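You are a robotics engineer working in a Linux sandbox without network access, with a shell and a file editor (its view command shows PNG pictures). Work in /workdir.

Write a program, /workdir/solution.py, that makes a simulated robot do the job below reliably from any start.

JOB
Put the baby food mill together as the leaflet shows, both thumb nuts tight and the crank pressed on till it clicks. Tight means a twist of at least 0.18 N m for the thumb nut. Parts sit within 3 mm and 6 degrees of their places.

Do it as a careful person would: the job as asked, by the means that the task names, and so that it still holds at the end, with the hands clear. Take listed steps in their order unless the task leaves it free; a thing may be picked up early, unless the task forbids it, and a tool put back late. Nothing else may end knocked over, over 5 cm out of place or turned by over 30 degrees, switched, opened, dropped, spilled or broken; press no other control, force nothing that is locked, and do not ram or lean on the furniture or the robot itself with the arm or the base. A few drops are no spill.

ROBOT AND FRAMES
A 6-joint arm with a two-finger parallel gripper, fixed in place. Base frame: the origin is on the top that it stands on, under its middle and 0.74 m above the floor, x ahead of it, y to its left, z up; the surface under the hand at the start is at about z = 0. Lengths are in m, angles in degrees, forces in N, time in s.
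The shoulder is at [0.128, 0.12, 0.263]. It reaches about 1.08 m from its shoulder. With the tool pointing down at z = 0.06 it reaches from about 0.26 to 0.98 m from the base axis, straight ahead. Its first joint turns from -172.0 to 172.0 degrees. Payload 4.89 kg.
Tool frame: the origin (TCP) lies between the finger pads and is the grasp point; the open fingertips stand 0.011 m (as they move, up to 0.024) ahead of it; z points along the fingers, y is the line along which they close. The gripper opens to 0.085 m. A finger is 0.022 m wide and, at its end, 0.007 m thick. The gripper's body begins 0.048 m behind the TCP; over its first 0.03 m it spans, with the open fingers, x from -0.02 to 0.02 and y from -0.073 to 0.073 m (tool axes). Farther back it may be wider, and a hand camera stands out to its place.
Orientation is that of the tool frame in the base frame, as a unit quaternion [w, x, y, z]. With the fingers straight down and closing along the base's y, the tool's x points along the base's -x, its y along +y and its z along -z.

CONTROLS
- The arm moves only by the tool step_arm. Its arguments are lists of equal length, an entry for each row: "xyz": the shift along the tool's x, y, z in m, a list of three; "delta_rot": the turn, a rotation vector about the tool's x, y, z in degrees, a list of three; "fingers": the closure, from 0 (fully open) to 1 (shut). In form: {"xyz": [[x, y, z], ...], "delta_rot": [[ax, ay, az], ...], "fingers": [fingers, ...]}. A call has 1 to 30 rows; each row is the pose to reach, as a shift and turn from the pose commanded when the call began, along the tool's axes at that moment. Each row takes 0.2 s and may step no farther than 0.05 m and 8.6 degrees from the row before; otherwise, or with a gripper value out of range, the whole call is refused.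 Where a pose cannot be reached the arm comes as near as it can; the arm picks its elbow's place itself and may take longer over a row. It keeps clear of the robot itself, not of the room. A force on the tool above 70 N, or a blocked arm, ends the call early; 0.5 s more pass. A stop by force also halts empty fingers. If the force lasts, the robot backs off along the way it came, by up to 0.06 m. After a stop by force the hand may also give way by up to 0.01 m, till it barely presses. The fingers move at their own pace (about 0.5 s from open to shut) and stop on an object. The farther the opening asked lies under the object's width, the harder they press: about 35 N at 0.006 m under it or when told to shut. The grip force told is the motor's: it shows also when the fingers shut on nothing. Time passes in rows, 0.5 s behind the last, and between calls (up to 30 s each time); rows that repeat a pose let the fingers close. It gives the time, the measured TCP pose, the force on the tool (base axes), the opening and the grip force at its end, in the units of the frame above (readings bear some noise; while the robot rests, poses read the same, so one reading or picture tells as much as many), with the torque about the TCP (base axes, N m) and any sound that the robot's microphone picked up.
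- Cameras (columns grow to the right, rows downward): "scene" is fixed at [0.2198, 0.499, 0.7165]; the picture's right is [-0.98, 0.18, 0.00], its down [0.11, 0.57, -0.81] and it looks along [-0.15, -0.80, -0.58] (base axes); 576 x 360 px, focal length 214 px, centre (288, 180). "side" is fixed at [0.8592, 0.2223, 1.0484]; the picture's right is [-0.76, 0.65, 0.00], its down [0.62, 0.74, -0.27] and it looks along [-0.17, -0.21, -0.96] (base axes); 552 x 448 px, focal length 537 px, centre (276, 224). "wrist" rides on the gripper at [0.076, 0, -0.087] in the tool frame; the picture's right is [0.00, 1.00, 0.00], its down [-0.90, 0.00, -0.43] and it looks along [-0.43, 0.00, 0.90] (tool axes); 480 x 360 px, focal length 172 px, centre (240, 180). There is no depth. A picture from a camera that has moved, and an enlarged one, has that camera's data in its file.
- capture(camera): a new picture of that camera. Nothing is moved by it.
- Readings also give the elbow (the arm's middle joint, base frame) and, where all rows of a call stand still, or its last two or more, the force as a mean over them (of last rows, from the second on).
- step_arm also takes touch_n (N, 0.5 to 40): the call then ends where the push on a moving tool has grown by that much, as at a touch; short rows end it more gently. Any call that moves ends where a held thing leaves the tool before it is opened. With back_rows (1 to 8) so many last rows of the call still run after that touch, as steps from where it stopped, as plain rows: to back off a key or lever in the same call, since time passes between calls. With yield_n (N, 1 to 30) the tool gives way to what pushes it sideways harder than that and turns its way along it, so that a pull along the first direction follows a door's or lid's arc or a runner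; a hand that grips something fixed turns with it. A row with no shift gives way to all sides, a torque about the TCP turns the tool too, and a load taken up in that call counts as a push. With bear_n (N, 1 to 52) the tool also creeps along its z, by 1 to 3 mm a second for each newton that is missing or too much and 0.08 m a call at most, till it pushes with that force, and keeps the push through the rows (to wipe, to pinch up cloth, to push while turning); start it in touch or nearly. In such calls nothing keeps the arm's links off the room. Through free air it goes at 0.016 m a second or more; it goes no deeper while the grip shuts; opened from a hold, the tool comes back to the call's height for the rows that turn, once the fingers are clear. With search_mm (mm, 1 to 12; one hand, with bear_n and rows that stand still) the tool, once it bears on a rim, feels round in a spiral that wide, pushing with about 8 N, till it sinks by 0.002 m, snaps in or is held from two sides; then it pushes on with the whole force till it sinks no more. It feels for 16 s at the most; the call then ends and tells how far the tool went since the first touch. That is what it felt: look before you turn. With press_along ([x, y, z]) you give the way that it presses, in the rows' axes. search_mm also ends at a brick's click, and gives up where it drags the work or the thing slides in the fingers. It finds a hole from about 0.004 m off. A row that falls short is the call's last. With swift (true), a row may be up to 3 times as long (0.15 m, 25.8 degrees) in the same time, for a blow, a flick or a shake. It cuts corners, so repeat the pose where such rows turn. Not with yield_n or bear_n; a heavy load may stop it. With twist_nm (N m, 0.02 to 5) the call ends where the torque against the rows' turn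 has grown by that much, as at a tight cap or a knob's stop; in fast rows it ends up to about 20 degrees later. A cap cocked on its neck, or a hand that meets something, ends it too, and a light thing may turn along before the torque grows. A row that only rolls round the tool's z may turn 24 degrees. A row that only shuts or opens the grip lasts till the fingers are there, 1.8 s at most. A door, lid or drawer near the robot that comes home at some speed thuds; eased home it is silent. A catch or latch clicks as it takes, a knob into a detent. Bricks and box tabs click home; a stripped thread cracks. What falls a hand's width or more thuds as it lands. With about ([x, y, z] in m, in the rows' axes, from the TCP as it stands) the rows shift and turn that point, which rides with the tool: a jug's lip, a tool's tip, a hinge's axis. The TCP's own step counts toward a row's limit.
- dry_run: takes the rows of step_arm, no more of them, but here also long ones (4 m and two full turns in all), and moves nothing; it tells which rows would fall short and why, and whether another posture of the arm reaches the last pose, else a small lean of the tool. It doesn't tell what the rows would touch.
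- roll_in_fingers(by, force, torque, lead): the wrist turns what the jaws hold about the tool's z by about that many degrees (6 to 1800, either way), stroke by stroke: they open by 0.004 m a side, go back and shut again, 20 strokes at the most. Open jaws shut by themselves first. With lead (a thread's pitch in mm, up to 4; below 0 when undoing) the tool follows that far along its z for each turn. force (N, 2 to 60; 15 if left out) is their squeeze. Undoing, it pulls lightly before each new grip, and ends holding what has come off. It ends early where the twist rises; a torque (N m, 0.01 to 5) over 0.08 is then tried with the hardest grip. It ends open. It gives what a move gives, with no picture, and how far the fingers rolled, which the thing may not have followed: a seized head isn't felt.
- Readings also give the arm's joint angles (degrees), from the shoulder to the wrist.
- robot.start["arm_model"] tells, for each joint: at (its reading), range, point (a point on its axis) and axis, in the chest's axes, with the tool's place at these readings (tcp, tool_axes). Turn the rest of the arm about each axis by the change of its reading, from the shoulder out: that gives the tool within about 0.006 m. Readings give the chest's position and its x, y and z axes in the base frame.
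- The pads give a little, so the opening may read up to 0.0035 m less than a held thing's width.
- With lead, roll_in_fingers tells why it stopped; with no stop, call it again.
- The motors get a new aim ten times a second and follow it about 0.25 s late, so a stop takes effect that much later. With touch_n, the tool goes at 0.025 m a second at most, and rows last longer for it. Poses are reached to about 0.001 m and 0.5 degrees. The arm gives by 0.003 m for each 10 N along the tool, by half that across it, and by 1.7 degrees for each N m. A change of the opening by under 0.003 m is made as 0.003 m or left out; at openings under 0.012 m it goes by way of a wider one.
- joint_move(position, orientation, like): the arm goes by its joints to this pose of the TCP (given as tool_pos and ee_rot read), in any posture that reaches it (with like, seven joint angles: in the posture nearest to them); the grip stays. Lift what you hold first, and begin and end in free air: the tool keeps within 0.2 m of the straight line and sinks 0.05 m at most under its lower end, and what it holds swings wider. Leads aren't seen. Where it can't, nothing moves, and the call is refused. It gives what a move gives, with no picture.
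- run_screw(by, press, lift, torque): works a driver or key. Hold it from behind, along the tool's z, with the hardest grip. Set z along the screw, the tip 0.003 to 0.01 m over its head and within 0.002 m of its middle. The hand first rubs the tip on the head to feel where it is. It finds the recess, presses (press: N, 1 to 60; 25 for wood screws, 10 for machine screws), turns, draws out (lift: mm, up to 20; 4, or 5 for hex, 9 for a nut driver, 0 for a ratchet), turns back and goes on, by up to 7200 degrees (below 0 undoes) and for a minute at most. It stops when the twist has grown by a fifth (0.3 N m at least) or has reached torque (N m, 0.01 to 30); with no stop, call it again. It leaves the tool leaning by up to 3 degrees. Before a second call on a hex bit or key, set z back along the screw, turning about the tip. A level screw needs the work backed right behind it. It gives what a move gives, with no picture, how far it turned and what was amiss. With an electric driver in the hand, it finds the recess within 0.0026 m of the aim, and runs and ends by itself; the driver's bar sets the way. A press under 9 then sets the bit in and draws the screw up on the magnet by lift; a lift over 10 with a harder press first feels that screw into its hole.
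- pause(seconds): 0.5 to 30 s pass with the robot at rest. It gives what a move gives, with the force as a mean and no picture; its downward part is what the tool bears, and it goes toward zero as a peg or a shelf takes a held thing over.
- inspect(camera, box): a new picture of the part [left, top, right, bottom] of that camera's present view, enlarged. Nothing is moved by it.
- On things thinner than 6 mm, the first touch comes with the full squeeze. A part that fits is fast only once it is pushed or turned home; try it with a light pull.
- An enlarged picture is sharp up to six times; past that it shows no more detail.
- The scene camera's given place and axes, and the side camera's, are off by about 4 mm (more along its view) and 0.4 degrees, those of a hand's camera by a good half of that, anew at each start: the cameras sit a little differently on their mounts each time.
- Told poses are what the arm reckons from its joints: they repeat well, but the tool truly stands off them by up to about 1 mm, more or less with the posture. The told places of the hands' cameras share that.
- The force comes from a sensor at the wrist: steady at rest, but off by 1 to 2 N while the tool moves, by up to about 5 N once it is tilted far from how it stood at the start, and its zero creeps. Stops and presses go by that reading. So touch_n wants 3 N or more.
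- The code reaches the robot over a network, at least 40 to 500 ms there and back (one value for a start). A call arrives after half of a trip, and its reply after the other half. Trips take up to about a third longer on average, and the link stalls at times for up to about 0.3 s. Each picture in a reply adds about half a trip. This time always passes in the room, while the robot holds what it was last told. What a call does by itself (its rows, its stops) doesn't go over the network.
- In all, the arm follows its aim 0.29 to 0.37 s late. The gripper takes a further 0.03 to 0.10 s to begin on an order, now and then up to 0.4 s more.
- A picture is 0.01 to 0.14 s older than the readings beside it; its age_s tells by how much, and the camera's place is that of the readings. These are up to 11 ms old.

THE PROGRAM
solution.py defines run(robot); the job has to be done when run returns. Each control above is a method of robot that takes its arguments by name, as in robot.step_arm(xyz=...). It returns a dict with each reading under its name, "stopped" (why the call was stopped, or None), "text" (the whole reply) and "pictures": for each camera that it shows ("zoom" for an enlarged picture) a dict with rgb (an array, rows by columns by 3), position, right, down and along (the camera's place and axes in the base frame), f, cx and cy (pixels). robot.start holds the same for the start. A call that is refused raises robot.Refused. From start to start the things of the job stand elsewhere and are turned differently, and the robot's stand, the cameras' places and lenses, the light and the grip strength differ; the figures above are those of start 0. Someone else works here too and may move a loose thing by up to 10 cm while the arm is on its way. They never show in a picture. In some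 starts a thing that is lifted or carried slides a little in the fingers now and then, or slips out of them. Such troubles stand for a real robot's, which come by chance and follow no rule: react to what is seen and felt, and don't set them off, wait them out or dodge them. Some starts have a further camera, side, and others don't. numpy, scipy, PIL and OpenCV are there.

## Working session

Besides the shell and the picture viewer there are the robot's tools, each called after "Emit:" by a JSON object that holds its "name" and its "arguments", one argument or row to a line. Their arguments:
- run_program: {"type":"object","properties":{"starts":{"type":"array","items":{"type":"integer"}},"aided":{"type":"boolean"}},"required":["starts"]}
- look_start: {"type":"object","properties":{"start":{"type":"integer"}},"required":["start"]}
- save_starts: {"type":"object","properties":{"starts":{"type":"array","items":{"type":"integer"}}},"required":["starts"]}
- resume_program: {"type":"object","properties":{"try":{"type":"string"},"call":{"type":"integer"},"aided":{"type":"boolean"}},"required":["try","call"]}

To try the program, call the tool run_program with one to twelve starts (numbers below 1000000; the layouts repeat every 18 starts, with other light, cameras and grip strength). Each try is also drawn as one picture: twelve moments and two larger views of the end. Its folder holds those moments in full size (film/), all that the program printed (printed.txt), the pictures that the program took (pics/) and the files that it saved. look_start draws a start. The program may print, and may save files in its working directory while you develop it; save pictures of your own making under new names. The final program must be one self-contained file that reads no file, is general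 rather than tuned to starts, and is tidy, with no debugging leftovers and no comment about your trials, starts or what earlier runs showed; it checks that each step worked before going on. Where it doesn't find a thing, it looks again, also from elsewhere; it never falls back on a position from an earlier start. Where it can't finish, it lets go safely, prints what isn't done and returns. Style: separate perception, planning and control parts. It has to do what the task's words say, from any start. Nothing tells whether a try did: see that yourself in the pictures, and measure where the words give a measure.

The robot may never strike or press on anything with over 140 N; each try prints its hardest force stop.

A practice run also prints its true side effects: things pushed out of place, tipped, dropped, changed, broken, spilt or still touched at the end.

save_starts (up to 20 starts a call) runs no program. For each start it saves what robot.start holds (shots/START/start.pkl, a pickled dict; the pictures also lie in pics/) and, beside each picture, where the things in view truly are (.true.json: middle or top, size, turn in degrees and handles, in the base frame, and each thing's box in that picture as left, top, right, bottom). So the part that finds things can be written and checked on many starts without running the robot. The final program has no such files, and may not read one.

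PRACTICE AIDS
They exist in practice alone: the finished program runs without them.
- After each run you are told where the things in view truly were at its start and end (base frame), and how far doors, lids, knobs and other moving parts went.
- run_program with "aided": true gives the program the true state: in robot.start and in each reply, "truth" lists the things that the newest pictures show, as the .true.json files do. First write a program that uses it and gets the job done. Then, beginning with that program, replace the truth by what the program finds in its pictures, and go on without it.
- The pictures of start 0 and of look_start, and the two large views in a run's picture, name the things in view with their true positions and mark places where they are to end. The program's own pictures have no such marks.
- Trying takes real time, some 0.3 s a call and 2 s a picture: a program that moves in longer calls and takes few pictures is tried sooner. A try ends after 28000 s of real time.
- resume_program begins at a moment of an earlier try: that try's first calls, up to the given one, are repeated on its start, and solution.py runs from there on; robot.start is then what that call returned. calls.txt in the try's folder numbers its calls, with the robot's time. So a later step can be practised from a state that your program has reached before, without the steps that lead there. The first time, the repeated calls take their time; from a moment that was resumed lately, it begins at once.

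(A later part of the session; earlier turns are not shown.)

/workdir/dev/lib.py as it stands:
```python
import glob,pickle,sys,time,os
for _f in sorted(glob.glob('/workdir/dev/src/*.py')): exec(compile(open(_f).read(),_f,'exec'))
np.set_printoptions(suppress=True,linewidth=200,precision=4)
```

```bash
cd /workdir/dev; cat src/70_job.py footer.py
```

```text
# =====================================================================================
# The job: keeping track of the things, handling them, and the leaflet's steps
# =====================================================================================

LOOSE_PARTS = (HOPPER, DISC, BAR, CRANK, PADDLE, SLEEVE, NUT, NUT)
ATTEMPTS = 12
TIGHT = 0.25
PITCH = 1.0
PRESSES = (12, 20, 28, 36, 44, 52)


class Scout:
    """Takes the hand about among the things, and looks for those whose places are not known."""

    def __init__(self, arm, eyes, linkage):
        self.arm, self.eyes, self.linkage = arm, eyes, linkage
        self.corners = []

    def planner(self, but=None):
        return Planner(self.linkage, [thing for thing in self.eyes.things if thing is not but])

    def travel(self, goal):
        """Go to a pose, high enough to pass over any thing whose place is not known."""
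        gap = max(self.arm.gap, FULL_GAP * (1 - self.arm.closure))
        lowest = max([thing.kind.mesh.vertices[:, 2].max() + 0.11 for thing in self.eyes.lost], default=0.0)
        self.arm.follow(self.planner().path(self.arm.aim, goal, gap, self.eyes.held, lowest))

    def visit(self, stations):
        """Go to each of the stations at which there is room, with the fingers out of the picture if they are empty."""
        for station in stations:
            if self.planner().slack(station, FULL_GAP, self.eyes.held) > 0:
                if not self.eyes.held:
                    self.arm.set_gap(FULL_GAP)
                self.travel(station)
                yield station

    def search(self, stations, wanted):
        """Look from one station after another until the wanted things are found at rest; gives the views."""
        views = []
        for _ in self.visit(itertools.takewhile(lambda _: set(wanted) & set(self.eyes.lost), stations)):
            views.append(self.eyes.look())
            self.eyes.take_stock(views[-1])
        return views

    def round(self, point, distance):
        """Stations on three sides of a point."""
        return [self.linkage.vantage(point, distance, yaw) for yaw in (0, 100, -100)]

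    def overlooks(self):
        """Stations high over the table. The wrist looks about first; then the base swings the shoulder backward."""
        bearing = self.linkage.posture(self.arm.aim).bearing
        return [self.linkage.tool_at(bearing + swing, 0.56, 0.57, turn(X, lean) @ turn(Y, 18) @ DOWN)
                for swing in (0, 20, 40, -15, -30, -45) for lean in (0, -30, 30)]

    def sweep(self, bearing):
        """Stations low enough to make out the small parts."""
        return [turn(Z, bearing + offset) @ shift(reach, 0, 0.38) @ DOWN
                for reach, offsets in ((0.76, (-20, -40, 5, 30)), (0.88, (-10, -30, 15))) for offset in offsets]

    def survey(self, mill):
        """Calibrate the camera, then find the tall things from high up and the small ones from lower down."""
        leaflet, parts = Thing(LEAFLET, np.eye(4)), [Thing(kind, np.eye(4)) for kind in LOOSE_PARTS]
        self.arm.follow([placed(self.arm.aim, [*self.arm.aim[:2, 3], 0.5])])
        stations = self.overlooks()
        if not any(self.eyes.calibrate() for _ in self.visit(stations[:9])):
            raise Mishap("the camera does not make out the fingers")
        self.eyes.lost = [leaflet, mill]
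        self.search(stations, [leaflet, mill])
        if self.eyes.lost:
            raise Mishap(f"the {self.eyes.lost[0].kind.name} is not to be seen")
        self.eyes.lost += parts
        self.search(self.sweep(heading(mill.middle)), parts)
        self.corners = [thing.middle for thing in self.eyes.things if thing.kind is not LEAFLET]
        for thing in self.eyes.lost:
            thing.pose = shift(*np.mean(self.corners, axis=0))

    def examine(self, thing, hunch):
        """Look closely, from three sides, for a lost part round the pose that it may have."""
        place = apply(hunch, thing.kind.middle)
        views = [self.eyes.look([place], thing.kind.size / 2 + 0.035) for _ in self.visit(self.round(place, 0.3))]
        if views:
            self.eyes.trace(thing, views, hunch)

    def find(self, thing):
        """Look for a lost thing round where it was last, then all over the table."""
        place, views = thing.middle * [1, 1, 0], []
        wider = [self.linkage.vantage(apply(turn(Z, offset), place), 0.48) for offset in (-22, 22)]
        wider += [self.linkage.vantage(place * 0.7, 0.55, yaw) for yaw in (60, -60)]
        everywhere = self.sweep(heading(np.mean(self.corners, axis=0)) + 12)
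        for stations, radius in ((self.round(place, 0.42), 0.25), (wider, 0.4), (everywhere, 0.58)):
            views += self.search(self.overlooks() if thing.kind is LEAFLET else stations, [thing])
            if not thing.kind.grasps:
                continue
            if thing in self.eyes.things:
                self.eyes.lose(thing)
                self.examine(thing, thing.pose)
                if thing in self.eyes.lost:
                    self.eyes.regain(thing)
            elif views:
                hunches = Rummage(thing.kind, views, self.eyes.things, place).guesses(radius, 3, apart=0.05)
                for hunch in itertools.takewhile(lambda _: thing in self.eyes.lost, hunches):
                    self.examine(thing, hunch)
            if thing in self.eyes.things:
                break

    def check_table(self):
        """Look over the whole table for things that have moved, and find those that are lost, large ones first."""
        if not self.eyes.lost:
            middle = np.mean([thing.middle for thing in self.eyes.things], axis=0)
            for _ in self.visit([self.linkage.vantage(middle, 0.55, tilt=12)]):
                self.eyes.take_stock(self.eyes.look())
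        sought = set()
        while set(self.eyes.lost) - sought:
            things = sorted([thing for thing in self.eyes.lost if thing not in sought], key=lambda thing: -thing.kind.size)
            sought.update(things)
            for thing in things:
                if not (self.eyes.held and thing.kind.grasps):
                    self.find(thing)


class Handler:
    """Takes parts up and sets them down."""

    def __init__(self, arm, eyes, scout):
        self.arm, self.eyes, self.scout = arm, eyes, scout
        self.width = 0.0

    def pick(self, thing, grasp):
        self.width = grasp.width
        self.arm.set_gap(grasp.width + SPARE_GAP)
        self.scout.travel(thing.pose @ grasp.tool @ shift(z=-BACK_OFF))
        self.eyes.expect(thing, 0.005)
        self.arm.follow([thing.pose @ grasp.tool @ shift(z=-0.035)])
        if self.arm.feel(thing.pose @ grasp.tool, 5) > 0.003:
            raise Mishap(f"the fingers met something on their way to the {thing.kind.name}")
        self.eyes.expect(thing, 0.002)
        if not self.arm.grip(grasp.width):
            self.arm.open(grasp.width + SPARE_GAP)
            raise Mishap(f"the fingers missed the {thing.kind.name}")
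        self.eyes.take(thing)
        self.arm.follow([shift(z=LIFT) @ self.arm.aim], 0.015)

    def release(self):
        self.arm.open(self.width + SPARE_GAP)
        self.eyes.let_go()
        self.back_off()

    def back_off(self):
        self.arm.follow([self.scout.linkage.within_reach(self.arm.aim @ shift(z=-BACK_OFF))], 0.02)

    def put_down(self, rest):
        thing = self.eyes.held
        self.scout.travel(shift(z=LIFT) @ rest @ inverse(thing.pose))
        self.eyes.fit_held([self.eyes.look_at_held()])
        self.arm.follow([shift(z=rise) @ rest @ inverse(thing.pose) for rise in (LIFT, 0.012)])
        self.arm.feel(shift(z=-0.003) @ rest @ inverse(thing.pose), 4, (0.003, 0.007))
        self.release()
        thing.pose = rest
        self.eyes.expect(thing, 0.006)

    def clear_hand(self):
        """Leave the hand empty and in free air; a part that it still holds is set down on the table."""
        if self.eyes.held and self.arm.hold is not None:
            self.scout.check_table()
            self.put_down(self.scout.planner().parking(self.eyes.held, self.arm.tool, self.width, self.scout.corners))
        elif self.eyes.held:
            self.eyes.lose(self.eyes.let_go())
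        if self.arm.tool[2, 3] < 0.2:
            self.back_off()


class Job:
    def __init__(self, robot):
        self.robot = robot
        self.arm = Arm(robot)
        self.eyes = Eyes(robot, self.arm)
        self.scout = Scout(self.arm, self.eyes, Linkage(robot.start))
        self.handler = Handler(self.arm, self.eyes, self.scout)
        self.mill = Thing(POT, np.eye(4))
        self.seated = {POT: np.eye(4)}

    def seats(self, step):
        """The poses in the mill's frame, one for each yaw, that will do for a step's part."""
        x, y, z = np.array(step.seat) * MM
        dx, dy, _ = self.seated[step.guide][:3, 3]
        return [shift(x + dx, y + dy, z) @ turn(Z, yaw) for yaw in step.yaws]

    def misfit(self, step, seat, pose):
        return step.misfit(self.mill.pose @ seat, pose)

    def over(self, seat, rise):
        """The tool's pose that holds the part a rise above a seat."""
        return shift(z=rise) @ self.mill.pose @ seat @ inverse(self.eyes.held.pose)

    def fetch(self, step, part):
        """Take the part in a grasp that suits one of its seats, by way of the table if need be; gives that seat."""
        for _ in range(5):
            seats = [self.mill.pose @ seat for seat in self.seats(step)]
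            grasp, goal, final = self.scout.planner(part).transfer(part, seats, step.clear, self.scout.corners)
            self.handler.pick(part, grasp)
            if final:
                return inverse(self.mill.pose) @ goal
            self.handler.put_down(goal)
        raise Mishap(f"the {part.kind.name} would not be turned")

    def sight(self, step, seat):
        """Make out the held part and the mill in the same pictures."""
        views = [self.eyes.look(self.mill.cloud), self.eyes.look_at_held()]
        if len(step.holes) > 1:
            holes = apply(self.arm.tool @ self.eyes.held.pose, np.array(step.holes) * MM)
            views += [self.eyes.look([hole, hole - 0.03 * Z], 0.02) for hole in holes]
        if not self.eyes.fit_held(views):
            raise Mishap(f"the {step.kind.name} can't be made out in the fingers")
        self.eyes.fit_mill(views, self.mill, seat[:3, 3])
        if self.scout.planner().slack(self.over(seat, 0), self.handler.width + SPARE_GAP) < -0.003:
            raise Mishap(f"the {step.kind.name} sits awry in the fingers")

    def lower(self, step, seat):
        """Lower the part past one edge after another and down to its seat; tells whether it got there."""
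        top = self.arm.aim
        start = self.over(seat, 0)[2, 3]
        for rise in [edge - 0.005 for edge in step.edges if edge > 0.012] + [-0.003]:
            edges = [edge - rise - 0.001 for edge in (*step.edges, 0.002)]
            self.arm.feel(placed(top, [*top[:2, 3], start + rise]), 12, edges)
            if not self.eyes.fit_held([self.eyes.look_at_held()]):
                return False
            if self.misfit(step, shift(z=max(rise, 0)) @ seat, self.arm.tool @ self.eyes.held.pose) > 1:
                return False
        return True

    def insert(self, step, seat):
        """Bring the held part down to its seat; where it catches, lift it and come down a little to one side."""
        hover = step.edges[0] + 0.007
        self.scout.travel(self.over(seat, step.clear))
        self.sight(step, seat)
        self.arm.follow([self.over(seat, step.clear), self.over(seat, hover)], 0.02)
        for aside in (0, 0, X, -X, Y, -Y):
            self.sight(step, seat)
            holes = apply(self.eyes.held.pose, np.array(step.holes) * MM)
            self.arm.settle(self.over(shift(*np.ones(3) * aside * 0.0008) @ seat, hover - 0.003), holes)
            if self.lower(step, seat):
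                return
            print(f"the {step.kind.name} caught on its way down")
            self.arm.follow([placed(self.arm.aim, [*self.arm.aim[:2, 3], self.over(seat, hover + 0.002)[2, 3]])], 0.008)
        raise Mishap(f"the {step.kind.name} won't go down")

    def inspect(self, step, part, seat):
        """Make sure, with the hand off it, that the part is at its seat."""
        part.pose = self.mill.pose @ seat
        views = [self.eyes.look(self.mill.cloud), self.eyes.look(part.cloud)]
        self.eyes.fit_mill(views, self.mill, seat[:3, 3])
        self.eyes.fit_seated(views, part, self.mill.pose @ seat)
        if self.misfit(step, seat, part.pose) > 1:
            raise Mishap(f"the {step.kind.name} is not at its seat")

    def tighten(self, step, nut, seat):
        """Screw a thumb nut down from straight above until it is tight."""
        self.arm.set_gap(0.028 + SPARE_GAP)
        tool = self.scout.planner(nut).upright_tool(nut.pose, 0.0065, 0.028, ANY_YAW)
        self.scout.travel(shift(z=0.016) @ tool)
        self.inspect(step, nut, seat)
        tool = placed(tool, nut.pose[:3, 3] + (0.0065 + fingertip(0.028)) * Z)
        self.arm.settle(shift(z=0.012) @ tool, [[0, 0, 0.02]])
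        if self.arm.feel(tool, 5) > 0.003:
            raise Mishap("the fingers met something on their way to the thumb nut")
        tight = self.arm.screw(PITCH, TIGHT)
        self.handler.back_off()
        self.inspect(step, nut, shift(z=-step.travel) @ seat)
        if not tight:
            raise Mishap("the thumb nut did not come tight")

    def press_on(self, step, crank, seat):
        """Press on the crank's hub with the shut fingertips until it clicks."""
        self.arm.set_gap(0.0)
        tool = self.scout.planner(crank).upright_tool(crank.pose, 0.020, 0.0, (0, 180))
        self.scout.travel(shift(z=0.012) @ tool)
        self.arm.settle(shift(z=0.005) @ tool, [[0, 0, 0.02]])
        self.arm.feel(shift(z=-0.003) @ tool, 4, (0.003,))
        self.arm.press(PRESSES)
        self.arm.set_gap(0.04)
        self.handler.back_off()
        self.inspect(step, crank, shift(z=-step.travel) @ seat)
        if not self.arm.clicked():
            raise Mishap("the crank did not click")

    def join(self, step, part, seat):
        """From now on the part is seen, and kept clear of, as a piece of the mill."""
        pose = inverse(self.mill.pose) @ part.pose
        pose = shift(*pose[:2, 3], seat[2, 3] - step.travel) @ turn(Z, heading(pose[:3, 0]))
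        self.eyes.things.remove(part)
        self.seated[step.kind] = pose
        self.mill.kind = Kind("mill", self.mill.kind.mesh.joined(step.kind.mesh, pose), 180)

    def attempt(self, step):
        self.scout.check_table()
        parts = [thing for thing in self.eyes.things if thing.kind is step.kind]
        if not parts or self.mill in self.eyes.lost:
            raise Mishap(f"the {(self.mill if parts else step).kind.name} is not to be seen")
        part = min(parts, key=lambda part: norm(part.middle - self.mill.middle))
        seat = min(self.seats(step), key=lambda seat: self.misfit(step, seat, part.pose))
        if self.misfit(step, seat, part.pose) > 1:
            seat = self.fetch(step, part)
            self.arm.heard = ""
            self.insert(step, seat)
            self.handler.release()
            self.inspect(step, part, seat)
        if step.kind is NUT:
            self.tighten(step, part, seat)
        if step.kind is CRANK:
            self.press_on(step, part, seat)
        self.join(step, part, seat)

    def do(self, step):
        """Try a step until it is done; tells whether it is."""
        for number in range(ATTEMPTS):
            try:
                if number:
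                    self.handler.clear_hand()
                self.attempt(step)
                return True
            except (Mishap, self.robot.Refused) as mishap:
                print(f"{step.name}: {mishap}")
        return False


def run(robot):
    job = Job(robot)
    job.scout.survey(job.mill)
    left = list(itertools.dropwhile(job.do, STEPS))
    job.handler.clear_hand()
    print("Not done: " + ", ".join(step.name for step in left) if left else "The mill is put together.")


# ---------------- development aids (not part of the final program) ----------------
import pickle as _pk, time as _tm, traceback as _tb, os as _os
_REPLAY = []; _RESUME = None
_LOG = []; _N = [0]; _T = [0.0]; _CALLS = [0]
def _log(*a):
    with open('log.txt', 'a') as f: f.write('[%d %.0fs] ' % (_CALLS[0], _T[0]) + ' '.join(str(x) for x in a) + '\n')
def _p(T): return '(%.1f %.1f %.1f | yaw %.1f tilt %.1f)' % (*(T[:3, 3] * 1e3), heading(T[:3, 0]), tilt_of(T))
def _v(v): return '[' + ' '.join('%.2f' % x for x in np.array(v) * [1e3, 1e3, 1e3, 1, 1, 1]) + ']'
def _name(mesh):
    for k in (LEAFLET, POT, HOPPER, DISC, PADDLE, SLEEVE, BAR, NUT, CRANK):
        if k.mesh is mesh: return k.name.split()[-1]
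    return 'mill'
_refine = refine
def refine(mesh, pose, views, *a, **k):
    new, fit = _refine(mesh, pose, views, *a, **k)
    _N[0] += 1
    _log('  fit#%d' % _N[0], _name(mesh), _p(new), 'd', _v(fit.values), 'sd', _v(fit.spread), 'sup %.2f n %d' % (fit.support, fit.points))
    ims = []
    for v in views:
        im = v.bgr.copy()
        for q in Outline(mesh, inverse(v.pose) @ new, v, 700, 5).pixels: cv2.circle(im, tuple(np.round(q).astype(int)), 1, (255, 0, 0), -1)
        ims.append(im)
    _os.makedirs('fits', exist_ok=True); cv2.imwrite('fits/%03d_%s.jpg' % (_N[0], _name(mesh)), np.hstack(ims))
    return new, fit
_vinit = View.__init__
def _vi(self, picture, correction):
    _vinit(self, picture, correction); self.raw = (picture, correction); self.bgr = np.ascontiguousarray(np.asarray(picture['rgb'])[:, :, ::-1])
View.__init__ = _vi
def _wrap(cls, name, fmt):
    if not hasattr(cls, name): return
    old = getattr(cls, name)
    def new(self, *a, **k):
        t0 = _tm.process_time()
        try: r = old(self, *a, **k)
        except Mishap as e: _log('MISHAP in', name, e); raise
        try: msg = fmt(self, r, *a, **k)
        except Exception as e: msg = 'LOGFAIL %r' % e
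        if msg: _log(name, msg, '(%.1fs cpu)' % (_tm.process_time() - t0))
        return r
    setattr(cls, name, new)
_like = likeness
_LAST = [None]
def likeness(view, kind, pose):
    _LAST[0] = _like(view, kind, pose); return _LAST[0]
_wrap(Eyes, 'identify', lambda s, r, kind, *a, **k: '%s like %.2f shown %.2f %s' % (kind.name, *_LAST[0], 'ok' if r[0] else 'REJECTED'))
_wrap(Eyes, 'calibrate', lambda s, r: '%s %s' % (r, _v([*s.correction[:3, 3], *rotation_vector(s.correction)])))
_wrap(Eyes, 'lose', lambda s, r, t: t.kind.name)
_wrap(Job, 'inspect', lambda s, r, step, part, seat: '%s %s misfit %.2f' % (step.kind.name, _p(inverse(s.mill.pose) @ part.pose), s.misfit(step, seat, part.pose)))
_wrap(Job, 'lower', lambda s, r, step, seat: '%s %s %s' % (step.kind.name, r, _p(inverse(s.mill.pose) @ s.arm.tool @ s.eyes.held.pose)))
_wrap(Arm, 'settle', lambda s, r, goal, pts: 'err %s' % np.round((apply(s.tool, pts) - apply(goal, pts))[:, :2].ravel() * 1e3, 2))
_wrap(Eyes, 'fit_held', lambda s, r, *a, **k: '%s %s' % (r, _p(s.held.pose)))
_wrap(Planner, 'transfer', lambda s, r, thing, *a: '%s pick %s roll %.0f str %.3f -> %s roll %.0f final %s' % (thing.kind.name, _p(thing.pose @ r[0].tool), s.linkage.posture(thing.pose @ r[0].tool).roll, s.linkage.posture(thing.pose @ r[0].tool).stretch, _p(r[1] @ r[0].tool), s.linkage.posture(r[1] @ r[0].tool).roll, r[2]))
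_wrap(Planner, 'path', lambda s, r, start, goal, gap, load=None, *a: 'top %.2f n %d slack %.3f' % (max(p[2, 3] for p in r), len(r), min(s.slack(p, gap, load) for p in r[::2])))
_wrap(Arm, 'feel', lambda s, r, *a, **k: 'left %.1f F %s %s' % (r * 1e3, s.force, (s.stopped or '')[:60]))
_wrap(Arm, 'grip', lambda s, r, g: '%.1f -> %.1f F %s' % (g * 1e3, s.gap * 1e3, s.force))
_KINDS = (LEAFLET, POT, HOPPER, DISC, PADDLE, SLEEVE, BAR, NUT, CRANK)
_JOINED = []; _TRUTH = {}; _INJECT = [None]; _DROPS = {}; _STATE = None; _START = [None]; _JOB = [None]; _STEP = [0]
def _plain(things): return [(t.kind.name, t.pose) for t in things]
def _mill(joined):
    mesh = POT.mesh
    for i, pose in joined: mesh = mesh.joined(STEPS[i].kind.mesh, pose)
    return Kind('mill', mesh, 180) if joined else POT
def _things(plain, joined): return [Thing(_mill(joined) if n in ('mill', 'pot') else [k for k in _KINDS if k.name == n][0], p) for n, p in plain]
def _true(kind): return [(np.round(np.array(t['centre']) * 1e3), t.get('yaw'), t.get('tilt')) for t in _TRUTH.get(kind.name.split()[-1], [])]
_look = Eyes.look
def _lk(self, *a, **k):
    v = _look(self, *a, **k); v.raw += (self.wood, self.arm.gap); return v
Eyes.look = _lk
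_rinit = Rummage.__init__
def _ri(self, kind, views, things, centre):
    _rinit(self, kind, views, things, centre); self.tag = 'rum_%d.pkl' % _CALLS[0]
    _pk.dump((kind.name, [v.raw for v in views], _plain(things), list(_JOINED), centre, _true(kind)), open(self.tag, 'wb'))
Rummage.__init__ = _ri
_wrap(Rummage, 'guesses', lambda s, r, *a, **k: '%s %s ' % (s.kind.name, s.tag) + ' '.join('%s t%.0f %.2f' % (np.round(apply(p, s.kind.middle) * 1e3), tilt_of(p), s.score(p)) for p in r[:3]))
_wrap(Eyes, 'trace', lambda s, r, t, *a: '%s %s mid %s %s TRUE %s' % (t.kind.name, 'FOUND' if t in s.things else 'NOT FOUND', np.round(t.middle * 1e3), _p(t.pose), _true(t.kind)))
_join = Job.join
def _jn(self, step, part, seat): _join(self, step, part, seat); _JOINED.append((STEPS.index(step), self.seated[step.kind]))
Job.join = _jn
_do = Job.do
def _d(self, step):
    _STEP[0] = k = STEPS.index(step); e = self.eyes
    if _STATE and k < _STATE[1]: return True
    _pk.dump((_CALLS[0], _START[0], e.correction, e.wood, _plain(e.things), _plain(e.lost), list(_JOINED), self.scout.corners, self.arm.aim, self.arm.closure), open('state_%d.pkl' % k, 'wb'))
    _log('STEP', k, step.name)
    return _do(self, step)
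Job.do = _d
_survey = Scout.survey
def _sv(self, mill):
    if not _STATE: return _survey(self, mill)
    e = self.eyes
    _CALLS[0], _, e.correction, e.wood, things, lost, joined, self.corners, aim, self.arm.closure = _pk.load(open('/workdir/runs/%s/state_%d.pkl' % _STATE, 'rb'))
    _JOINED[:] = joined; e.things, e.lost = _things(things, joined), _things(lost, joined)
    for i, t in enumerate(e.things):
        if t.kind.name in ('mill', 'pot'): mill.kind, mill.pose = t.kind, t.pose; e.things[i] = mill
    for i, pose in joined: _JOB[0].seated[STEPS[i].kind] = pose
    self.arm.read(self.arm.robot._r.start); self.arm.aim = aim
Scout.survey = _sv
_jinit = Job.__init__
def _ji(self, robot): _jinit(self, robot); _JOB[0] = self
Job.__init__ = _ji
_insert = Job.insert
def _ins(self, step, seat):
    if _DROPS.get(_STEP[0]): _INJECT[0] = _DROPS[_STEP[0]].pop(0)
    return _insert(self, step, seat)
Job.insert = _ins
class _Spy:
    def __init__(s, r): s._r = r
    def __getattr__(s, n):
        a = getattr(s._r, n)
        if n == 'start' and _REPLAY: return _REPLAY[0][2]
        if n == 'start' and _STATE: return _START[0]
        if n in ('start', 'Refused'): return a
        def call(**k):
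            _CALLS[0] += 1
            if _CALLS[0] < len(_REPLAY):
                assert _REPLAY[_CALLS[0]][0] == n, ('replay differs', _CALLS[0], n)
                r = _REPLAY[_CALLS[0]][2]
            elif n == 'step_arm' and _INJECT[0] is not None:
                m = max(1, int(_INJECT[0] * len(k['xyz']))); _INJECT[0] = None
                k = {q: (w + w[-1:] * 3)[:min(30, m + 3)] for q, w in k.items()}
                k['fingers'] = k['fingers'][:m] + [max(0, 1 - (_JOB[0].handler.width + 0.02) / FULL_GAP)] * (len(k['xyz']) - m)
                r = dict(a(**k)); r['stopped'] = 'INJECTED: the held thing left the tool'; _log('INJECTED at', r['tool_pos'])
            else: r = a(**k)
            seen = {}
            for t in r.get('truth') or []: seen.setdefault(t['name'].split()[-1], []).append(t)
            _TRUTH.update(seen)
            pass; _T[0] = r.get('t', _T[0])
            _pk.dump((n, k, r), open('calls.pkl', 'ab'))
            extra = [l for l in r['text'].split('\n') if n not in ('capture', 'inspect') and l.split(':')[0] not in ('t', 'tool_pos', 'ee_rot', 'contact_force', 'mean force', 'moment', 'finger_gap', 'grip_force', 'joint angles', 'elbow', 'chest position', 'chest axes') and not l.startswith('joints allow') and not l.startswith('strokes') and 'changed by as much as was asked' not in l]
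            if extra or n == 'roll_in_fingers' or 'bear_n' in k or 'twist_nm' in k: _log('  >>', n, {q: w for q, w in k.items() if q not in ('xyz', 'delta_rot', 'fingers')}, r['tool_pos'], 'gap', r['finger_gap'], 'F', r['contact_force'], 'M', r['moment'], ' / '.join(extra))
            return r
        return call
_print = print
def print(*a): _log('PRINT', *a); _print(*a) if not _REPLAY else 0
_run = run
def run(robot):
    _START[0] = _pk.load(open('/workdir/runs/%s/state_%d.pkl' % _STATE, 'rb'))[1] if _STATE else dict(robot.start)
    if 'random' in _DROPS:
        g = np.random.default_rng(int(abs(_START[0]['tool_pos'][0] * 1e4)) + _DROPS['seed'])
        _DROPS.update({i: [g.uniform(*_DROPS['random'])] for i in _DROPS['steps']})
    if _RESUME:
        f = open('/workdir/runs/%s/calls.pkl' % _RESUME[0], 'rb'); _REPLAY.append(('start', {}, _pk.load(f)))
        for i in range(_RESUME[1]): _REPLAY.append(_pk.load(f))
    _pk.dump(_REPLAY[0][2] if _REPLAY else robot.start, open('calls.pkl', 'wb'))
    try: _run(_Spy(robot))
    except Exception: _log(_tb.format_exc()); _print(_tb.format_exc()[-200:])
    _log('END')
```

```bash
cd /workdir/dev; cat sub.py s.sh l.sh rum.py g.py; grep -n "hopper" /workdir/runs/020_start2/log.txt | cut -c1-230 | head -60
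```

```text
def sub(f,a,b):
    f=f if '/' in f or f=='footer.py' else __import__('glob').glob('/workdir/dev/src/*'+f+'*')[0]
    s=open(f).read(); assert a in s,(f,a); open(f,'w').write(s.replace(a,b))
# s.sh run : events only
for d in /workdir/runs/$1*; do echo "== $d"; grep "PRINT\|END\|Error\|  File\|lower.*False\|LOGFAIL\|\] lose\|final False\|INJECTED at\|\] trace\|stopped.*force on the tool\|blocked\|out of reach" $d/log.txt | sed 's/ (.*\..s cpu)//; s/ {.*} / /; s/ gap .* M \[[^]]*\]//; s/array(//g' | cut -c1-${W:-200}; done
# l.sh run : short log
cut -c1-${W:-230} /workdir/runs/$1*/log.txt | grep -v "\] path\|identify.*ok\|fit_held True" | sed 's/ sd \[[^]]*\]//; s/stopped in row \([0-9]*\): the force on the tool changed by as much/TOUCH/; s/ (0\.[0-9]s cpu)//; s/-0\.00\([] ]\)/0\1/g; s/ 0\.00\([] ]\)/ 0\1/g'
from lib import *
KINDS=(LEAFLET, POT, HOPPER, DISC, PADDLE, SLEEVE, BAR, NUT, CRANK)
def _p(T): return '(%.0f %.0f %.0f y%.0f t%.0f)' % (*(T[:3, 3] * 1e3), heading(T[:3, 0]), tilt_of(T))
def mill(joined):
    mesh = POT.mesh
    for i, pose in joined: mesh = mesh.joined(STEPS[i].kind.mesh, pose)
    return Kind('mill', mesh, 180) if joined else POT
def things_of(plain, joined): return [Thing(mill(joined) if n in ('mill', 'pot') else [k for k in KINDS if k.name == n][0], p) for n, p in plain]
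def load(run,n):
    name,raws,plain,joined,centre,true=pickle.load(open(glob.glob(f'/workdir/runs/{run}*')[-1]+f'/rum_{n}.pkl','rb'))
    kind=[k for k in KINDS if k.name==name][0]; things=things_of(plain,joined); views=[]
    for pic,cor,wood,gap in raws:
        v=View(pic,cor); v.colours=colour_shares(v,wood); v.hand=hand_mesh(gap); v.bgr=np.ascontiguousarray(pic['rgb'][:,:,::-1])
        v.screens=[(v.hand,v.tool)]+[(t.kind.mesh,t.pose) for t in things]; views.append(v)
    return kind,views,things,centre,true
def draw(v,kind,poses,im=None):
    im=v.bgr.copy() if im is None else im
    for pose,c in zip(poses,((255,0,0),(0,0,255),(255,255,0))):
        for q in Outline(kind.mesh,inverse(v.pose)@pose,v,700,4).pixels: cv2.circle(im,tuple(np.round(q).astype(int)),1,c,-1)
    return im
if __name__=='__main__':
    kind,views,things,centre,true=load(sys.argv[1],sys.argv[2]); wide=len(sys.argv)>3
    t0=time.time(); R=Rummage(kind,views,things,centre); G=R.guesses(float(sys.argv[3]),3,apart=.05) if wide else R.guesses(kind.size/2+.03,8); print(kind.name,'true',true,'%.1fs'%(time.time()-t0))
    res=[]
    for g in G:
        if wide: print(_p(g),np.round(apply(g,kind.middle)*1e3),'%.2f'%R.score(g)); res.append((R.score(g),g)); continue
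        p,f=fit_resting(views,kind,g,.004,True); s=R.score(p); res.append((f.support+s/2,p))
        print(_p(g),'%.2f'%R.score(g),'->',_p(p),np.round(apply(p,kind.middle)*1e3),'sup %.2f n %d score %.2f low %.1f'%(f.support,f.points,s,apply(p,kind.cloud)[:,2].min()*1e3))
    res.sort(key=lambda t:-t[0]); cols=np.unique(R.colours)
    top=np.hstack([draw(v,kind,[r[1] for r in res[:1]]) for v in views[:3]])
    ev=np.hstack([cv2.cvtColor(np.uint8(np.clip(e.odds[1:-1,1:-1][:,:,cols].max(2)*128+127,0,255)),cv2.COLOR_GRAY2BGR) for e in R.evidence[:3]])
    cv2.imwrite('a.png',np.vstack([top,cv2.resize(ev,None,fx=1,fy=.5,interpolation=cv2.INTER_AREA)]))
import sys,cv2,glob,numpy as np
# g.py rundir scale n1 n2 ... -> dev/a.png (fit overlays, tiles 480x360, 3 or 4 per row)
run=glob.glob('/workdir/runs/'+sys.argv[1]+'*')[-1]; sc=float(sys.argv[2]); T=[]
for n in sys.argv[3:]:
    f=glob.glob(run+'/fits/%03d_*'%int(n))[0]; im=cv2.imread(f)
    for k in range(im.shape[1]//480):
        t=cv2.resize(im[:,k*480:k*480+480],None,fx=sc,fy=sc,interpolation=cv2.INTER_AREA if sc<1 else cv2.INTER_CUBIC); cv2.putText(t,f.split('/')[-1][:-4],(3,14),0,.5,(0,0,255),1); T.append(t)
c=min(len(T),max(1,int(1700/(480*sc))))
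while len(T)%c: T.append(np.zeros_like(T[0]))
cv2.imwrite('/workdir/dev/a.png',np.vstack([np.hstack(T[i:i+c]) for i in range(0,len(T),c)]))
9:[10 14s]   fit#3 hopper (909.5 -161.0 -0.5 | yaw 142.6 tilt 0.0) d [0.24 2.61 -0.45 -0.00 0.00 4.56] sd [0.32 0.16 0.48 0.00 0.00 0.19] sup 0.90 n 326
10:[10 14s] identify hopper like 0.97 shown 1.00 ok (0.1s cpu)
47:[25 14s] STEP 0 hopper on the studs
49:[27 25s] transfer hopper pick (848.2 -186.4 68.4 | yaw 112.6 tilt 160.0) roll 42 str 0.777 -> (608.1 -38.5 128.3 | yaw -159.6 tilt 160.0) roll -47 final True (0.5s cpu)
51:[29 30s]   fit#25 hopper (905.1 -159.9 -0.5 | yaw -37.6 tilt 0.0) d [-4.38 1.07 -0.06 0.00 0.00 -0.13] sd [0.49 0.43 0.48 0.00 0.00 0.44] sup 0.16 n 294
52:[29 30s] identify hopper like 0.09 shown 0.92 REJECTED (0.1s cpu)
53:[29 30s] lose hopper (0.0s cpu)
54:[29 30s] PRINT hopper on the studs: the hopper is not where it was
56:[33 36s]   fit#26 hopper (975.1 -220.9 -0.0 | yaw 142.6 tilt 0.0) d [2.54 2.67 -0.05 -0.00 -0.00 4.63] sd [0.23 0.17 0.45 0.00 0.00 0.18] sup 0.92 n 329
57:[33 36s] identify hopper like 0.96 shown 1.00 ok (0.1s cpu)
58:[33 36s] lose hopper (0.0s cpu)
62:[40 52s] guesses hopper rum_40.pkl [ 974. -218.   32.] t1 0.91 [ 971. -232.   58.] t136 0.85 [ 974. -219.   32.] t3 0.79 (4.2s cpu)
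63:[40 52s]   fit#27 hopper (974.6 -219.4 0.5 | yaw -37.1 tilt 0.4) d [-0.57 1.63 0.50 -0.36 -0.10 0.29] sd [0.15 0.12 0.35 0.22 0.22 0.13] sup 0.72 n 1037
64:[40 52s]   fit#28 hopper (974.5 -219.5 0.6 | yaw 142.9 tilt 0.5) d [0.63 -1.15 0.70 -0.37 0.94 3.37] sd [0.15 0.12 0.35 0.23 0.22 0.13] sup 0.71 n 1035
65:[40 52s]   fit#29 hopper (956.0 -251.8 91.0 | yaw 144.8 tilt 136.6) d [-4.69 0.08 8.93 0.66 2.90 1.11] sd [0.22 0.16 0.43 0.34 0.40 0.17] sup 0.38 n 858
66:[40 52s]   fit#30 hopper (974.5 -219.4 0.4 | yaw 12.8 tilt 0.4) d [-0.01 -0.50 0.52 1.03 2.06 -0.01] sd [0.16 0.13 0.37 0.25 0.24 0.33] sup 0.61 n 1033
67:[40 52s]   fit#31 hopper (974.5 -219.3 0.5 | yaw 30.4 tilt 0.3) d [-0.83 -0.47 0.56 0.79 0.26 -1.96] sd [0.16 0.12 0.37 0.25 0.24 0.38] sup 0.62 n 1034
68:[40 52s]   fit#32 hopper (974.5 -219.4 0.4 | yaw 52.4 tilt 0.4) d [-0.32 -0.37 0.18 0.14 0.06 0.66] sd [0.16 0.12 0.37 0.24 0.24 0.30] sup 0.62 n 1030
69:[40 52s]   fit#33 hopper (974.3 -219.3 0.5 | yaw -6.3 tilt 0.4) d [-0.19 0.74 -0.44 2.05 0.99 0.06] sd [0.16 0.12 0.37 0.25 0.24 0.31] sup 0.61 n 1031
70:[40 52s]   fit#34 hopper (969.1 -224.5 2.5 | yaw -37.2 tilt 7.4) d [0.00 1.53 -4.38 7.66 -6.40 2.99] sd [0.18 0.15 0.44 0.28 0.27 0.16] sup 0.52 n 1025
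71:[40 52s]   fit#35 hopper (974.4 -219.4 0.5 | yaw 80.0 tilt 0.6) d [0.28 -0.77 0.46 0.17 0.47 0.12] sd [0.16 0.12 0.37 0.24 0.24 0.39] sup 0.61 n 1027
72:[40 52s] trace hopper FOUND mid [ 975. -219.   32.] (974.5 -219.2 0.0 | yaw -37.1 tilt 0.0) TRUE [(array([ 974., -218.,   33.]), 143.0, 0)] (5.9s cpu)
73:[40 52s] transfer hopper pick (913.4 -245.1 68.9 | yaw 112.9 tilt 160.0) roll 40 str 0.877 -> (608.1 -38.5 128.3 | yaw -159.6 tilt 160.0) roll -47 final True (0.4s cpu)
75:[42 62s]   fit#36 hopper (974.5 -219.0 -0.5 | yaw -37.4 tilt 0.0) d [-0.05 0.22 -0.52 -0.00 0.00 -0.37] sd [0.25 0.17 0.33 0.00 0.00 0.18] sup 0.84 n 294
76:[42 62s] identify hopper like 0.97 shown 0.92 ok (0.1s cpu)
78:[45 67s]   fit#37 hopper (974.6 -218.8 -0.5 | yaw -37.4 tilt 0.0) d [0.15 0.20 -0.03 -0.00 0.00 0.07] sd [0.23 0.18 0.26 0.00 0.00 0.17] sup 0.86 n 263
79:[45 67s] identify hopper like 0.79 shown 0.78 ok (0.1s cpu)
83:[48 73s] PRINT hopper on the studs: the part slipped out of the fingers
84:[48 73s] lose hopper (0.0s cpu)
86:[52 78s]   fit#38 hopper (887.4 -164.4 0.0 | yaw 166.6 tilt 0.0) d [6.17 -0.62 0.02 -0.00 -0.00 -1.41] sd [0.23 0.19 0.47 0.00 0.00 0.21] sup 0.90 n 330
87:[52 78s] identify hopper like 0.92 shown 1.00 ok (0.1s cpu)
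88:[52 78s] lose hopper (0.0s cpu)
92:[59 95s] guesses hopper rum_59.pkl [ 887. -162.   32.] t1 0.94 [ 883. -153.   64.] t143 0.88 [ 886. -175.   64.] t140 0.86 (4.4s cpu)
93:[59 95s]   fit#39 hopper (887.1 -163.4 -0.3 | yaw -13.3 tilt 0.6) d [-0.49 1.22 -0.35 -0.41 -0.42 0.13] sd [0.12 0.11 0.35 0.22 0.25 0.12] sup 0.73 n 1135
94:[59 95s]   fit#40 hopper (887.1 -163.4 -0.4 | yaw 166.7 tilt 0.5) d [0.21 -0.84 0.27 -1.20 -0.27 -0.09] sd [0.12 0.11 0.35 0.22 0.26 0.12] sup 0.74 n 1134
95:[59 95s]   fit#41 hopper (880.5 -136.9 88.6 | yaw -13.0 tilt 146.2) d [1.19 -1.96 -2.20 2.70 3.91 3.42] sd [0.19 0.15 0.52 0.31 0.39 0.24] sup 0.38 n 875
96:[59 95s]   fit#42 hopper (878.3 -191.4 87.4 | yaw 166.7 tilt 143.3) d [-2.71 1.82 -2.26 -3.39 0.80 -0.28] sd [0.19 0.15 0.51 0.33 0.44 0.19] sup 0.36 n 890
97:[59 95s]   fit#43 hopper (896.3 -130.6 94.4 | yaw -14.5 tilt 142.3) d [2.37 2.45 2.27 2.95 -0.93 0.97] sd [0.19 0.15 0.49 0.32 0.41 0.18] sup 0.35 n 892
98:[59 95s]   fit#44 hopper (886.9 -163.3 -0.3 | yaw 38.5 tilt 0.5) d [-0.07 -0.33 -1.08 0.55 1.06 1.86] sd [0.12 0.11 0.37 0.24 0.27 0.36] sup 0.63 n 1134
99:[59 95s]   fit#45 hopper (886.9 -163.4 -0.3 | yaw 19.1 tilt 0.5) d [-0.56 -0.39 -0.41 -0.22 -0.52 -0.09] sd [0.12 0.11 0.37 0.25 0.27 0.37] sup 0.64 n 1133
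100:[59 95s]   fit#46 hopper (886.9 -163.3 -0.3 | yaw 89.8 tilt 0.4) d [-0.59 -0.75 0.51 0.07 -0.71 -0.69] sd [0.12 0.11 0.37 0.24 0.27 0.40] sup 0.64 n 1136
101:[59 95s]   fit#47 hopper (887.0 -163.3 -0.3 | yaw 122.6 tilt 0.5) d [0.49 -0.84 -1.45 0.50 -0.33 0.36] sd [0.12 0.11 0.37 0.25 0.27 0.30] sup 0.64 n 1134
102:[59 95s] trace hopper FOUND mid [ 887. -163.   32.] (886.9 -163.2 0.0 | yaw 166.7 tilt 0.0) TRUE [(array([ 886., -162.,   33.]), 167.0, 0)] (5.2s cpu)
103:[59 95s] transfer hopper pick (830.5 -198.0 68.9 | yaw 121.7 tilt 160.0) roll 30 str 0.771 -> (591.2 -42.4 128.3 | yaw -174.6 tilt 160.0) roll -34 final True (0.5s cpu)
105:[61 104s]   fit#48 hopper (886.8 -163.1 -0.7 | yaw 166.4 tilt 0.0) d [-0.06 0.09 -0.74 -0.00 0.00 -0.25] sd [0.20 0.15 0.28 0.00 0.00 0.14] sup 0.87 n 301
106:[61 104s] identify hopper like 0.95 shown 0.94 ok (0.1s cpu)
108:[64 109s]   fit#49 hopper (886.9 -162.7 -0.6 | yaw 166.5 tilt 0.0) d [0.11 0.41 0.13 -0.00 0.00 0.07] sd [0.17 0.15 0.21 0.00 0.00 0.13] sup 0.84 n 278
109:[64 109s] identify hopper like 0.69 shown 0.79 ok (0.1s cpu)
112:[71 116s]   fit#50 hopper (585.3 21.5 157.2 | yaw -130.0 tilt 0.7) d [-0.03 -1.51 -0.53 -0.67 -0.06 0.44] sd [0.04 0.04 0.14 0.07 0.07 0.03] sup 0.78 n 983
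115:[76 120s]   fit#52 hopper (583.2 26.2 96.0 | yaw -129.3 tilt 0.3) d [-0.00 0.05 0.02 -0.02 0.04 -0.00] sd [0.04 0.04 0.14 0.08 0.07 0.03] sup 0.79 n 1003
120:[90 139s]   fit#54 hopper (582.2 26.6 87.8 | yaw -129.2 tilt 0.8) d [-0.10 -0.02 -0.11 -0.23 0.10 0.26] sd [0.16 0.18 0.50 0.22 0.21 0.18] sup 0.77 n 273
122:[90 139s] lower hopper False (-0.2 0.2 88.4 | yaw 179.8 tilt 0.9) (0.2s cpu)
123:[90 139s] PRINT the hopper caught on its way down
124:[95 142s]   fit#55 hopper (582.5 26.2 96.5 | yaw -129.1 tilt 0.1) d [0.09 0.01 0.03 0.14 0.04 -0.25] sd [0.04 0.04 0.15 0.08 0.07 0.04] sup 0.76 n 980
129:[99 148s]   fit#57 hopper (581.7 27.1 87.9 | yaw -128.8 tilt 1.0) d [-0.11 0.02 0.03 -0.30 0.16 0.27] sd [0.16 0.18 0.50 0.22 0.21 0.18] sup 0.78 n 272
131:[99 148s] lower hopper False (0.1 0.5 87.8 | yaw 179.8 tilt 1.1) (0.2s cpu)
132:[99 148s] PRINT the hopper caught on its way down
133:[104 150s]   fit#58 hopper (581.7 26.4 96.0 | yaw -128.5 tilt 0.3) d [0.09 -0.02 -0.02 0.26 0.03 -0.28] sd [0.04 0.04 0.15 0.08 0.07 0.04] sup 0.78 n 979
138:[114 164s]   fit#60 hopper (582.3 27.3 83.8 | yaw -129.2 tilt 0.2) d [-0.08 0.03 0.01 0.13 -0.02 0.25] sd [0.15 0.18 0.50 0.22 0.20 0.17] sup 0.80 n 271
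141:[116 169s]   fit#61 hopper (582.6 27.7 58.2 | yaw -128.9 tilt 0.3) d [0.01 0.03 -0.03 -0.03 0.04 -0.15] sd [0.16 0.17 0.51 0.22 0.22 0.17] sup 0.74 n 276
```

```bash
cd /workdir/dev; sed -n 112,146p /workdir/runs/020_start2/log.txt | cut -c1-220; grep -h "lower.*False" /workdir/runs/01[5-9]*/log.txt /workdir/runs/020*/log.txt | cut -c1-120; grep -h "lower.*True" /workdir/runs/01[5-9]*/log.txt /workdir/runs/020*/log.txt | awk '{print $4}' | sort | uniq -c; tail -25 /workdir/runs/020_start2/printed.txt | cut -c1-200; ls /workdir/runs/020_start2
```

```text
[71 116s]   fit#50 hopper (585.3 21.5 157.2 | yaw -130.0 tilt 0.7) d [-0.03 -1.51 -0.53 -0.67 -0.06 0.44] sd [0.04 0.04 0.14 0.07 0.07 0.03] sup 0.78 n 983
[71 116s] fit_held True (-0.3 38.8 86.7 | yaw -42.9 tilt 160.8) (0.7s cpu)
[71 116s]   fit#51 pot (582.7 26.2 -0.2 | yaw 50.8 tilt 0.3) d [0.72 3.52 -0.63 -0.18 0.19 0.40] sd [0.14 0.13 0.38 0.12 0.12 0.15] sup 0.81 n 539
[76 120s]   fit#52 hopper (583.2 26.2 96.0 | yaw -129.3 tilt 0.3) d [-0.00 0.05 0.02 -0.02 0.04 -0.00] sd [0.04 0.04 0.14 0.08 0.07 0.03] sup 0.79 n 1003
[76 120s] fit_held True (-0.2 38.9 86.7 | yaw -42.9 tilt 160.8) (0.7s cpu)
[76 120s]   fit#53 pot (582.7 26.7 -0.4 | yaw 50.9 tilt 0.1) d [0.39 0.43 -0.13 -0.10 0.05 0.12] sd [0.14 0.15 0.35 0.14 0.14 0.26] sup 0.81 n 446
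[88 137s] settle err [ 0.39 -0.4   0.47 -0.46] (0.0s cpu)
[89 139s] feel left 3.8 F [-1.2  1.   8.3]  (0.0s cpu)
[90 139s]   fit#54 hopper (582.2 26.6 87.8 | yaw -129.2 tilt 0.8) d [-0.10 -0.02 -0.11 -0.23 0.10 0.26] sd [0.16 0.18 0.50 0.22 0.21 0.18] sup 0.77 n 273
[90 139s] fit_held True (-0.4 39.2 86.5 | yaw -42.7 tilt 161.1) (0.2s cpu)
[90 139s] lower hopper False (-0.2 0.2 88.4 | yaw 179.8 tilt 0.9) (0.2s cpu)
[90 139s] PRINT the hopper caught on its way down
[95 142s]   fit#55 hopper (582.5 26.2 96.5 | yaw -129.1 tilt 0.1) d [0.09 0.01 0.03 0.14 0.04 -0.25] sd [0.04 0.04 0.15 0.08 0.07 0.04] sup 0.76 n 980
[95 142s] fit_held True (-0.1 39.0 86.6 | yaw -42.9 tilt 160.9) (0.7s cpu)
[95 142s]   fit#56 pot (582.2 26.6 -0.2 | yaw 51.3 tilt 0.1) d [-0.32 0.40 0.21 -0.08 0.03 0.42] sd [0.15 0.15 0.34 0.14 0.14 0.20] sup 0.82 n 449
[97 146s] settle err [0.12 0.02 0.04 0.09] (0.0s cpu)
[98 148s] feel left 3.2 F [-0.4  1.5  8.9]  (0.0s cpu)
[99 148s]   fit#57 hopper (581.7 27.1 87.9 | yaw -128.8 tilt 1.0) d [-0.11 0.02 0.03 -0.30 0.16 0.27] sd [0.16 0.18 0.50 0.22 0.21 0.18] sup 0.78 n 272
[99 148s] fit_held True (-0.2 39.4 86.4 | yaw -42.7 tilt 161.2) (0.2s cpu)
[99 148s] lower hopper False (0.1 0.5 87.8 | yaw 179.8 tilt 1.1) (0.2s cpu)
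[99 148s] PRINT the hopper caught on its way down
[104 150s]   fit#58 hopper (581.7 26.4 96.0 | yaw -128.5 tilt 0.3) d [0.09 -0.02 -0.02 0.26 0.03 -0.28] sd [0.04 0.04 0.15 0.08 0.07 0.04] sup 0.78 n 979
[104 150s] fit_held True (0.2 39.1 86.6 | yaw -42.9 tilt 161.0) (0.6s cpu)
[104 150s]   fit#59 pot (582.4 26.6 -0.0 | yaw 51.4 tilt 0.1) d [0.12 -0.04 0.12 -0.09 0.01 0.05] sd [0.15 0.16 0.35 0.14 0.14 0.22] sup 0.81 n 440
[112 162s] settle err [-0.1   0.42  0.31  0.09] (0.0s cpu)
[113 164s] feel left -0.4 F [-2.9  1.7  0.3]  (0.0s cpu)
[114 164s]   fit#60 hopper (582.3 27.3 83.8 | yaw -129.2 tilt 0.2) d [-0.08 0.03 0.01 0.13 -0.02 0.25] sd [0.15 0.18 0.50 0.22 0.20 0.17] sup 0.80 n 271
[114 164s] fit_held True (-0.1 38.9 86.7 | yaw -42.7 tilt 160.8) (0.2s cpu)
[115 169s] feel left 1.9 F [-2.3  1.2  6.2]  (0.0s cpu)
[116 169s]   fit#61 hopper (582.6 27.7 58.2 | yaw -128.9 tilt 0.3) d [0.01 0.03 -0.03 -0.03 0.04 -0.15] sd [0.16 0.17 0.51 0.22 0.22 0.17] sup 0.74 n 276
[116 169s] fit_held True (0.0 39.0 86.6 | yaw -42.8 tilt 160.9) (0.2s cpu)
[116 169s] lower hopper True (1.0 0.5 58.2 | yaw 179.7 tilt 0.3) (0.5s cpu)
[120 173s]   fit#62 pot (582.3 25.7 0.1 | yaw 50.9 tilt 0.1) d [-0.78 -0.35 0.13 -0.13 -0.05 -0.45] sd [0.20 0.16 0.53 0.12 0.14 0.18] sup 0.76 n 349
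[120 173s]   fit#63 hopper (583.1 26.7 58.3 | yaw -128.8 tilt 0.5) d [-1.26 0.09 -0.75 0.28 -0.25 0.26] sd [0.30 0.19 0.30 0.18 0.16 0.12] sup 0.80 n 585
[120 173s] inspect hopper (1.3 -0.1 58.2 | yaw -179.7 tilt 0.4) misfit 0.58 (0.4s cpu)
[227 561s] lower thumb nut False (-82.3 -0.1 141.4 | yaw -150.3 tilt 0.5) (0.2s cpu)
[236 575s] lower thumb nut False (-81.8 -0.1 142.1 | yaw -150.1 tilt 0.5) (0.2s cpu)
[249 595s] lower thumb nut False (-81.1 0.0 142.3 | yaw -149.5 tilt 0.4) (0.2s cpu)
[77 108s] lower sieve disc False (-0.7 0.1 62.6 | yaw 90.4 tilt 4.7) (0.2s cpu)
[90 139s] lower hopper False (-0.2 0.2 88.4 | yaw 179.8 tilt 0.9) (0.2s cpu)
[99 148s] lower hopper False (0.1 0.5 87.8 | yaw 179.8 tilt 1.1) (0.2s cpu)
      7 bridge
      4 crank
     10 hopper
      8 paddle
      9 sieve
      7 sleeve
     11 thumb
hopper on the studs: the hopper is not where it was
hopper on the studs: the part slipped out of the fingers
the hopper caught on its way down
the hopper caught on its way down
sieve disc in the hopper: the part slipped out of the fingers
paddle on the disc's peg: the part slipped out of the fingers
paddle on the disc's peg: there is no way to take the paddle
paddle on the disc's peg: there is no way to take the paddle
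paddle on the disc's peg: there is no way to take the paddle
paddle on the disc's peg: there is no way to take the paddle
paddle on the disc's peg: there is no way to take the paddle
paddle on the disc's peg: there is no way to take the paddle
paddle on the disc's peg: there is no way to take the paddle
paddle on the disc's peg: there is no way to take the paddle
paddle on the disc's peg: there is no way to take the paddle
paddle on the disc's peg: there is no way to take the paddle
paddle on the disc's peg: there is no way to take the paddle
Not done: paddle on the disc's peg, sleeve on the shaft, bridge bar on the studs, first thumb nut tight, second thumb nut tight, crank pressed on
calls.pkl
calls.txt
film
film.png
fits
log.txt
pics
printed.txt
rum_141.pkl
rum_190.pkl
rum_197.pkl
rum_204.pkl
rum_40.pkl
rum_59.pkl
solution.py
state_0.pkl
state_1.pkl
state_2.pkl
```

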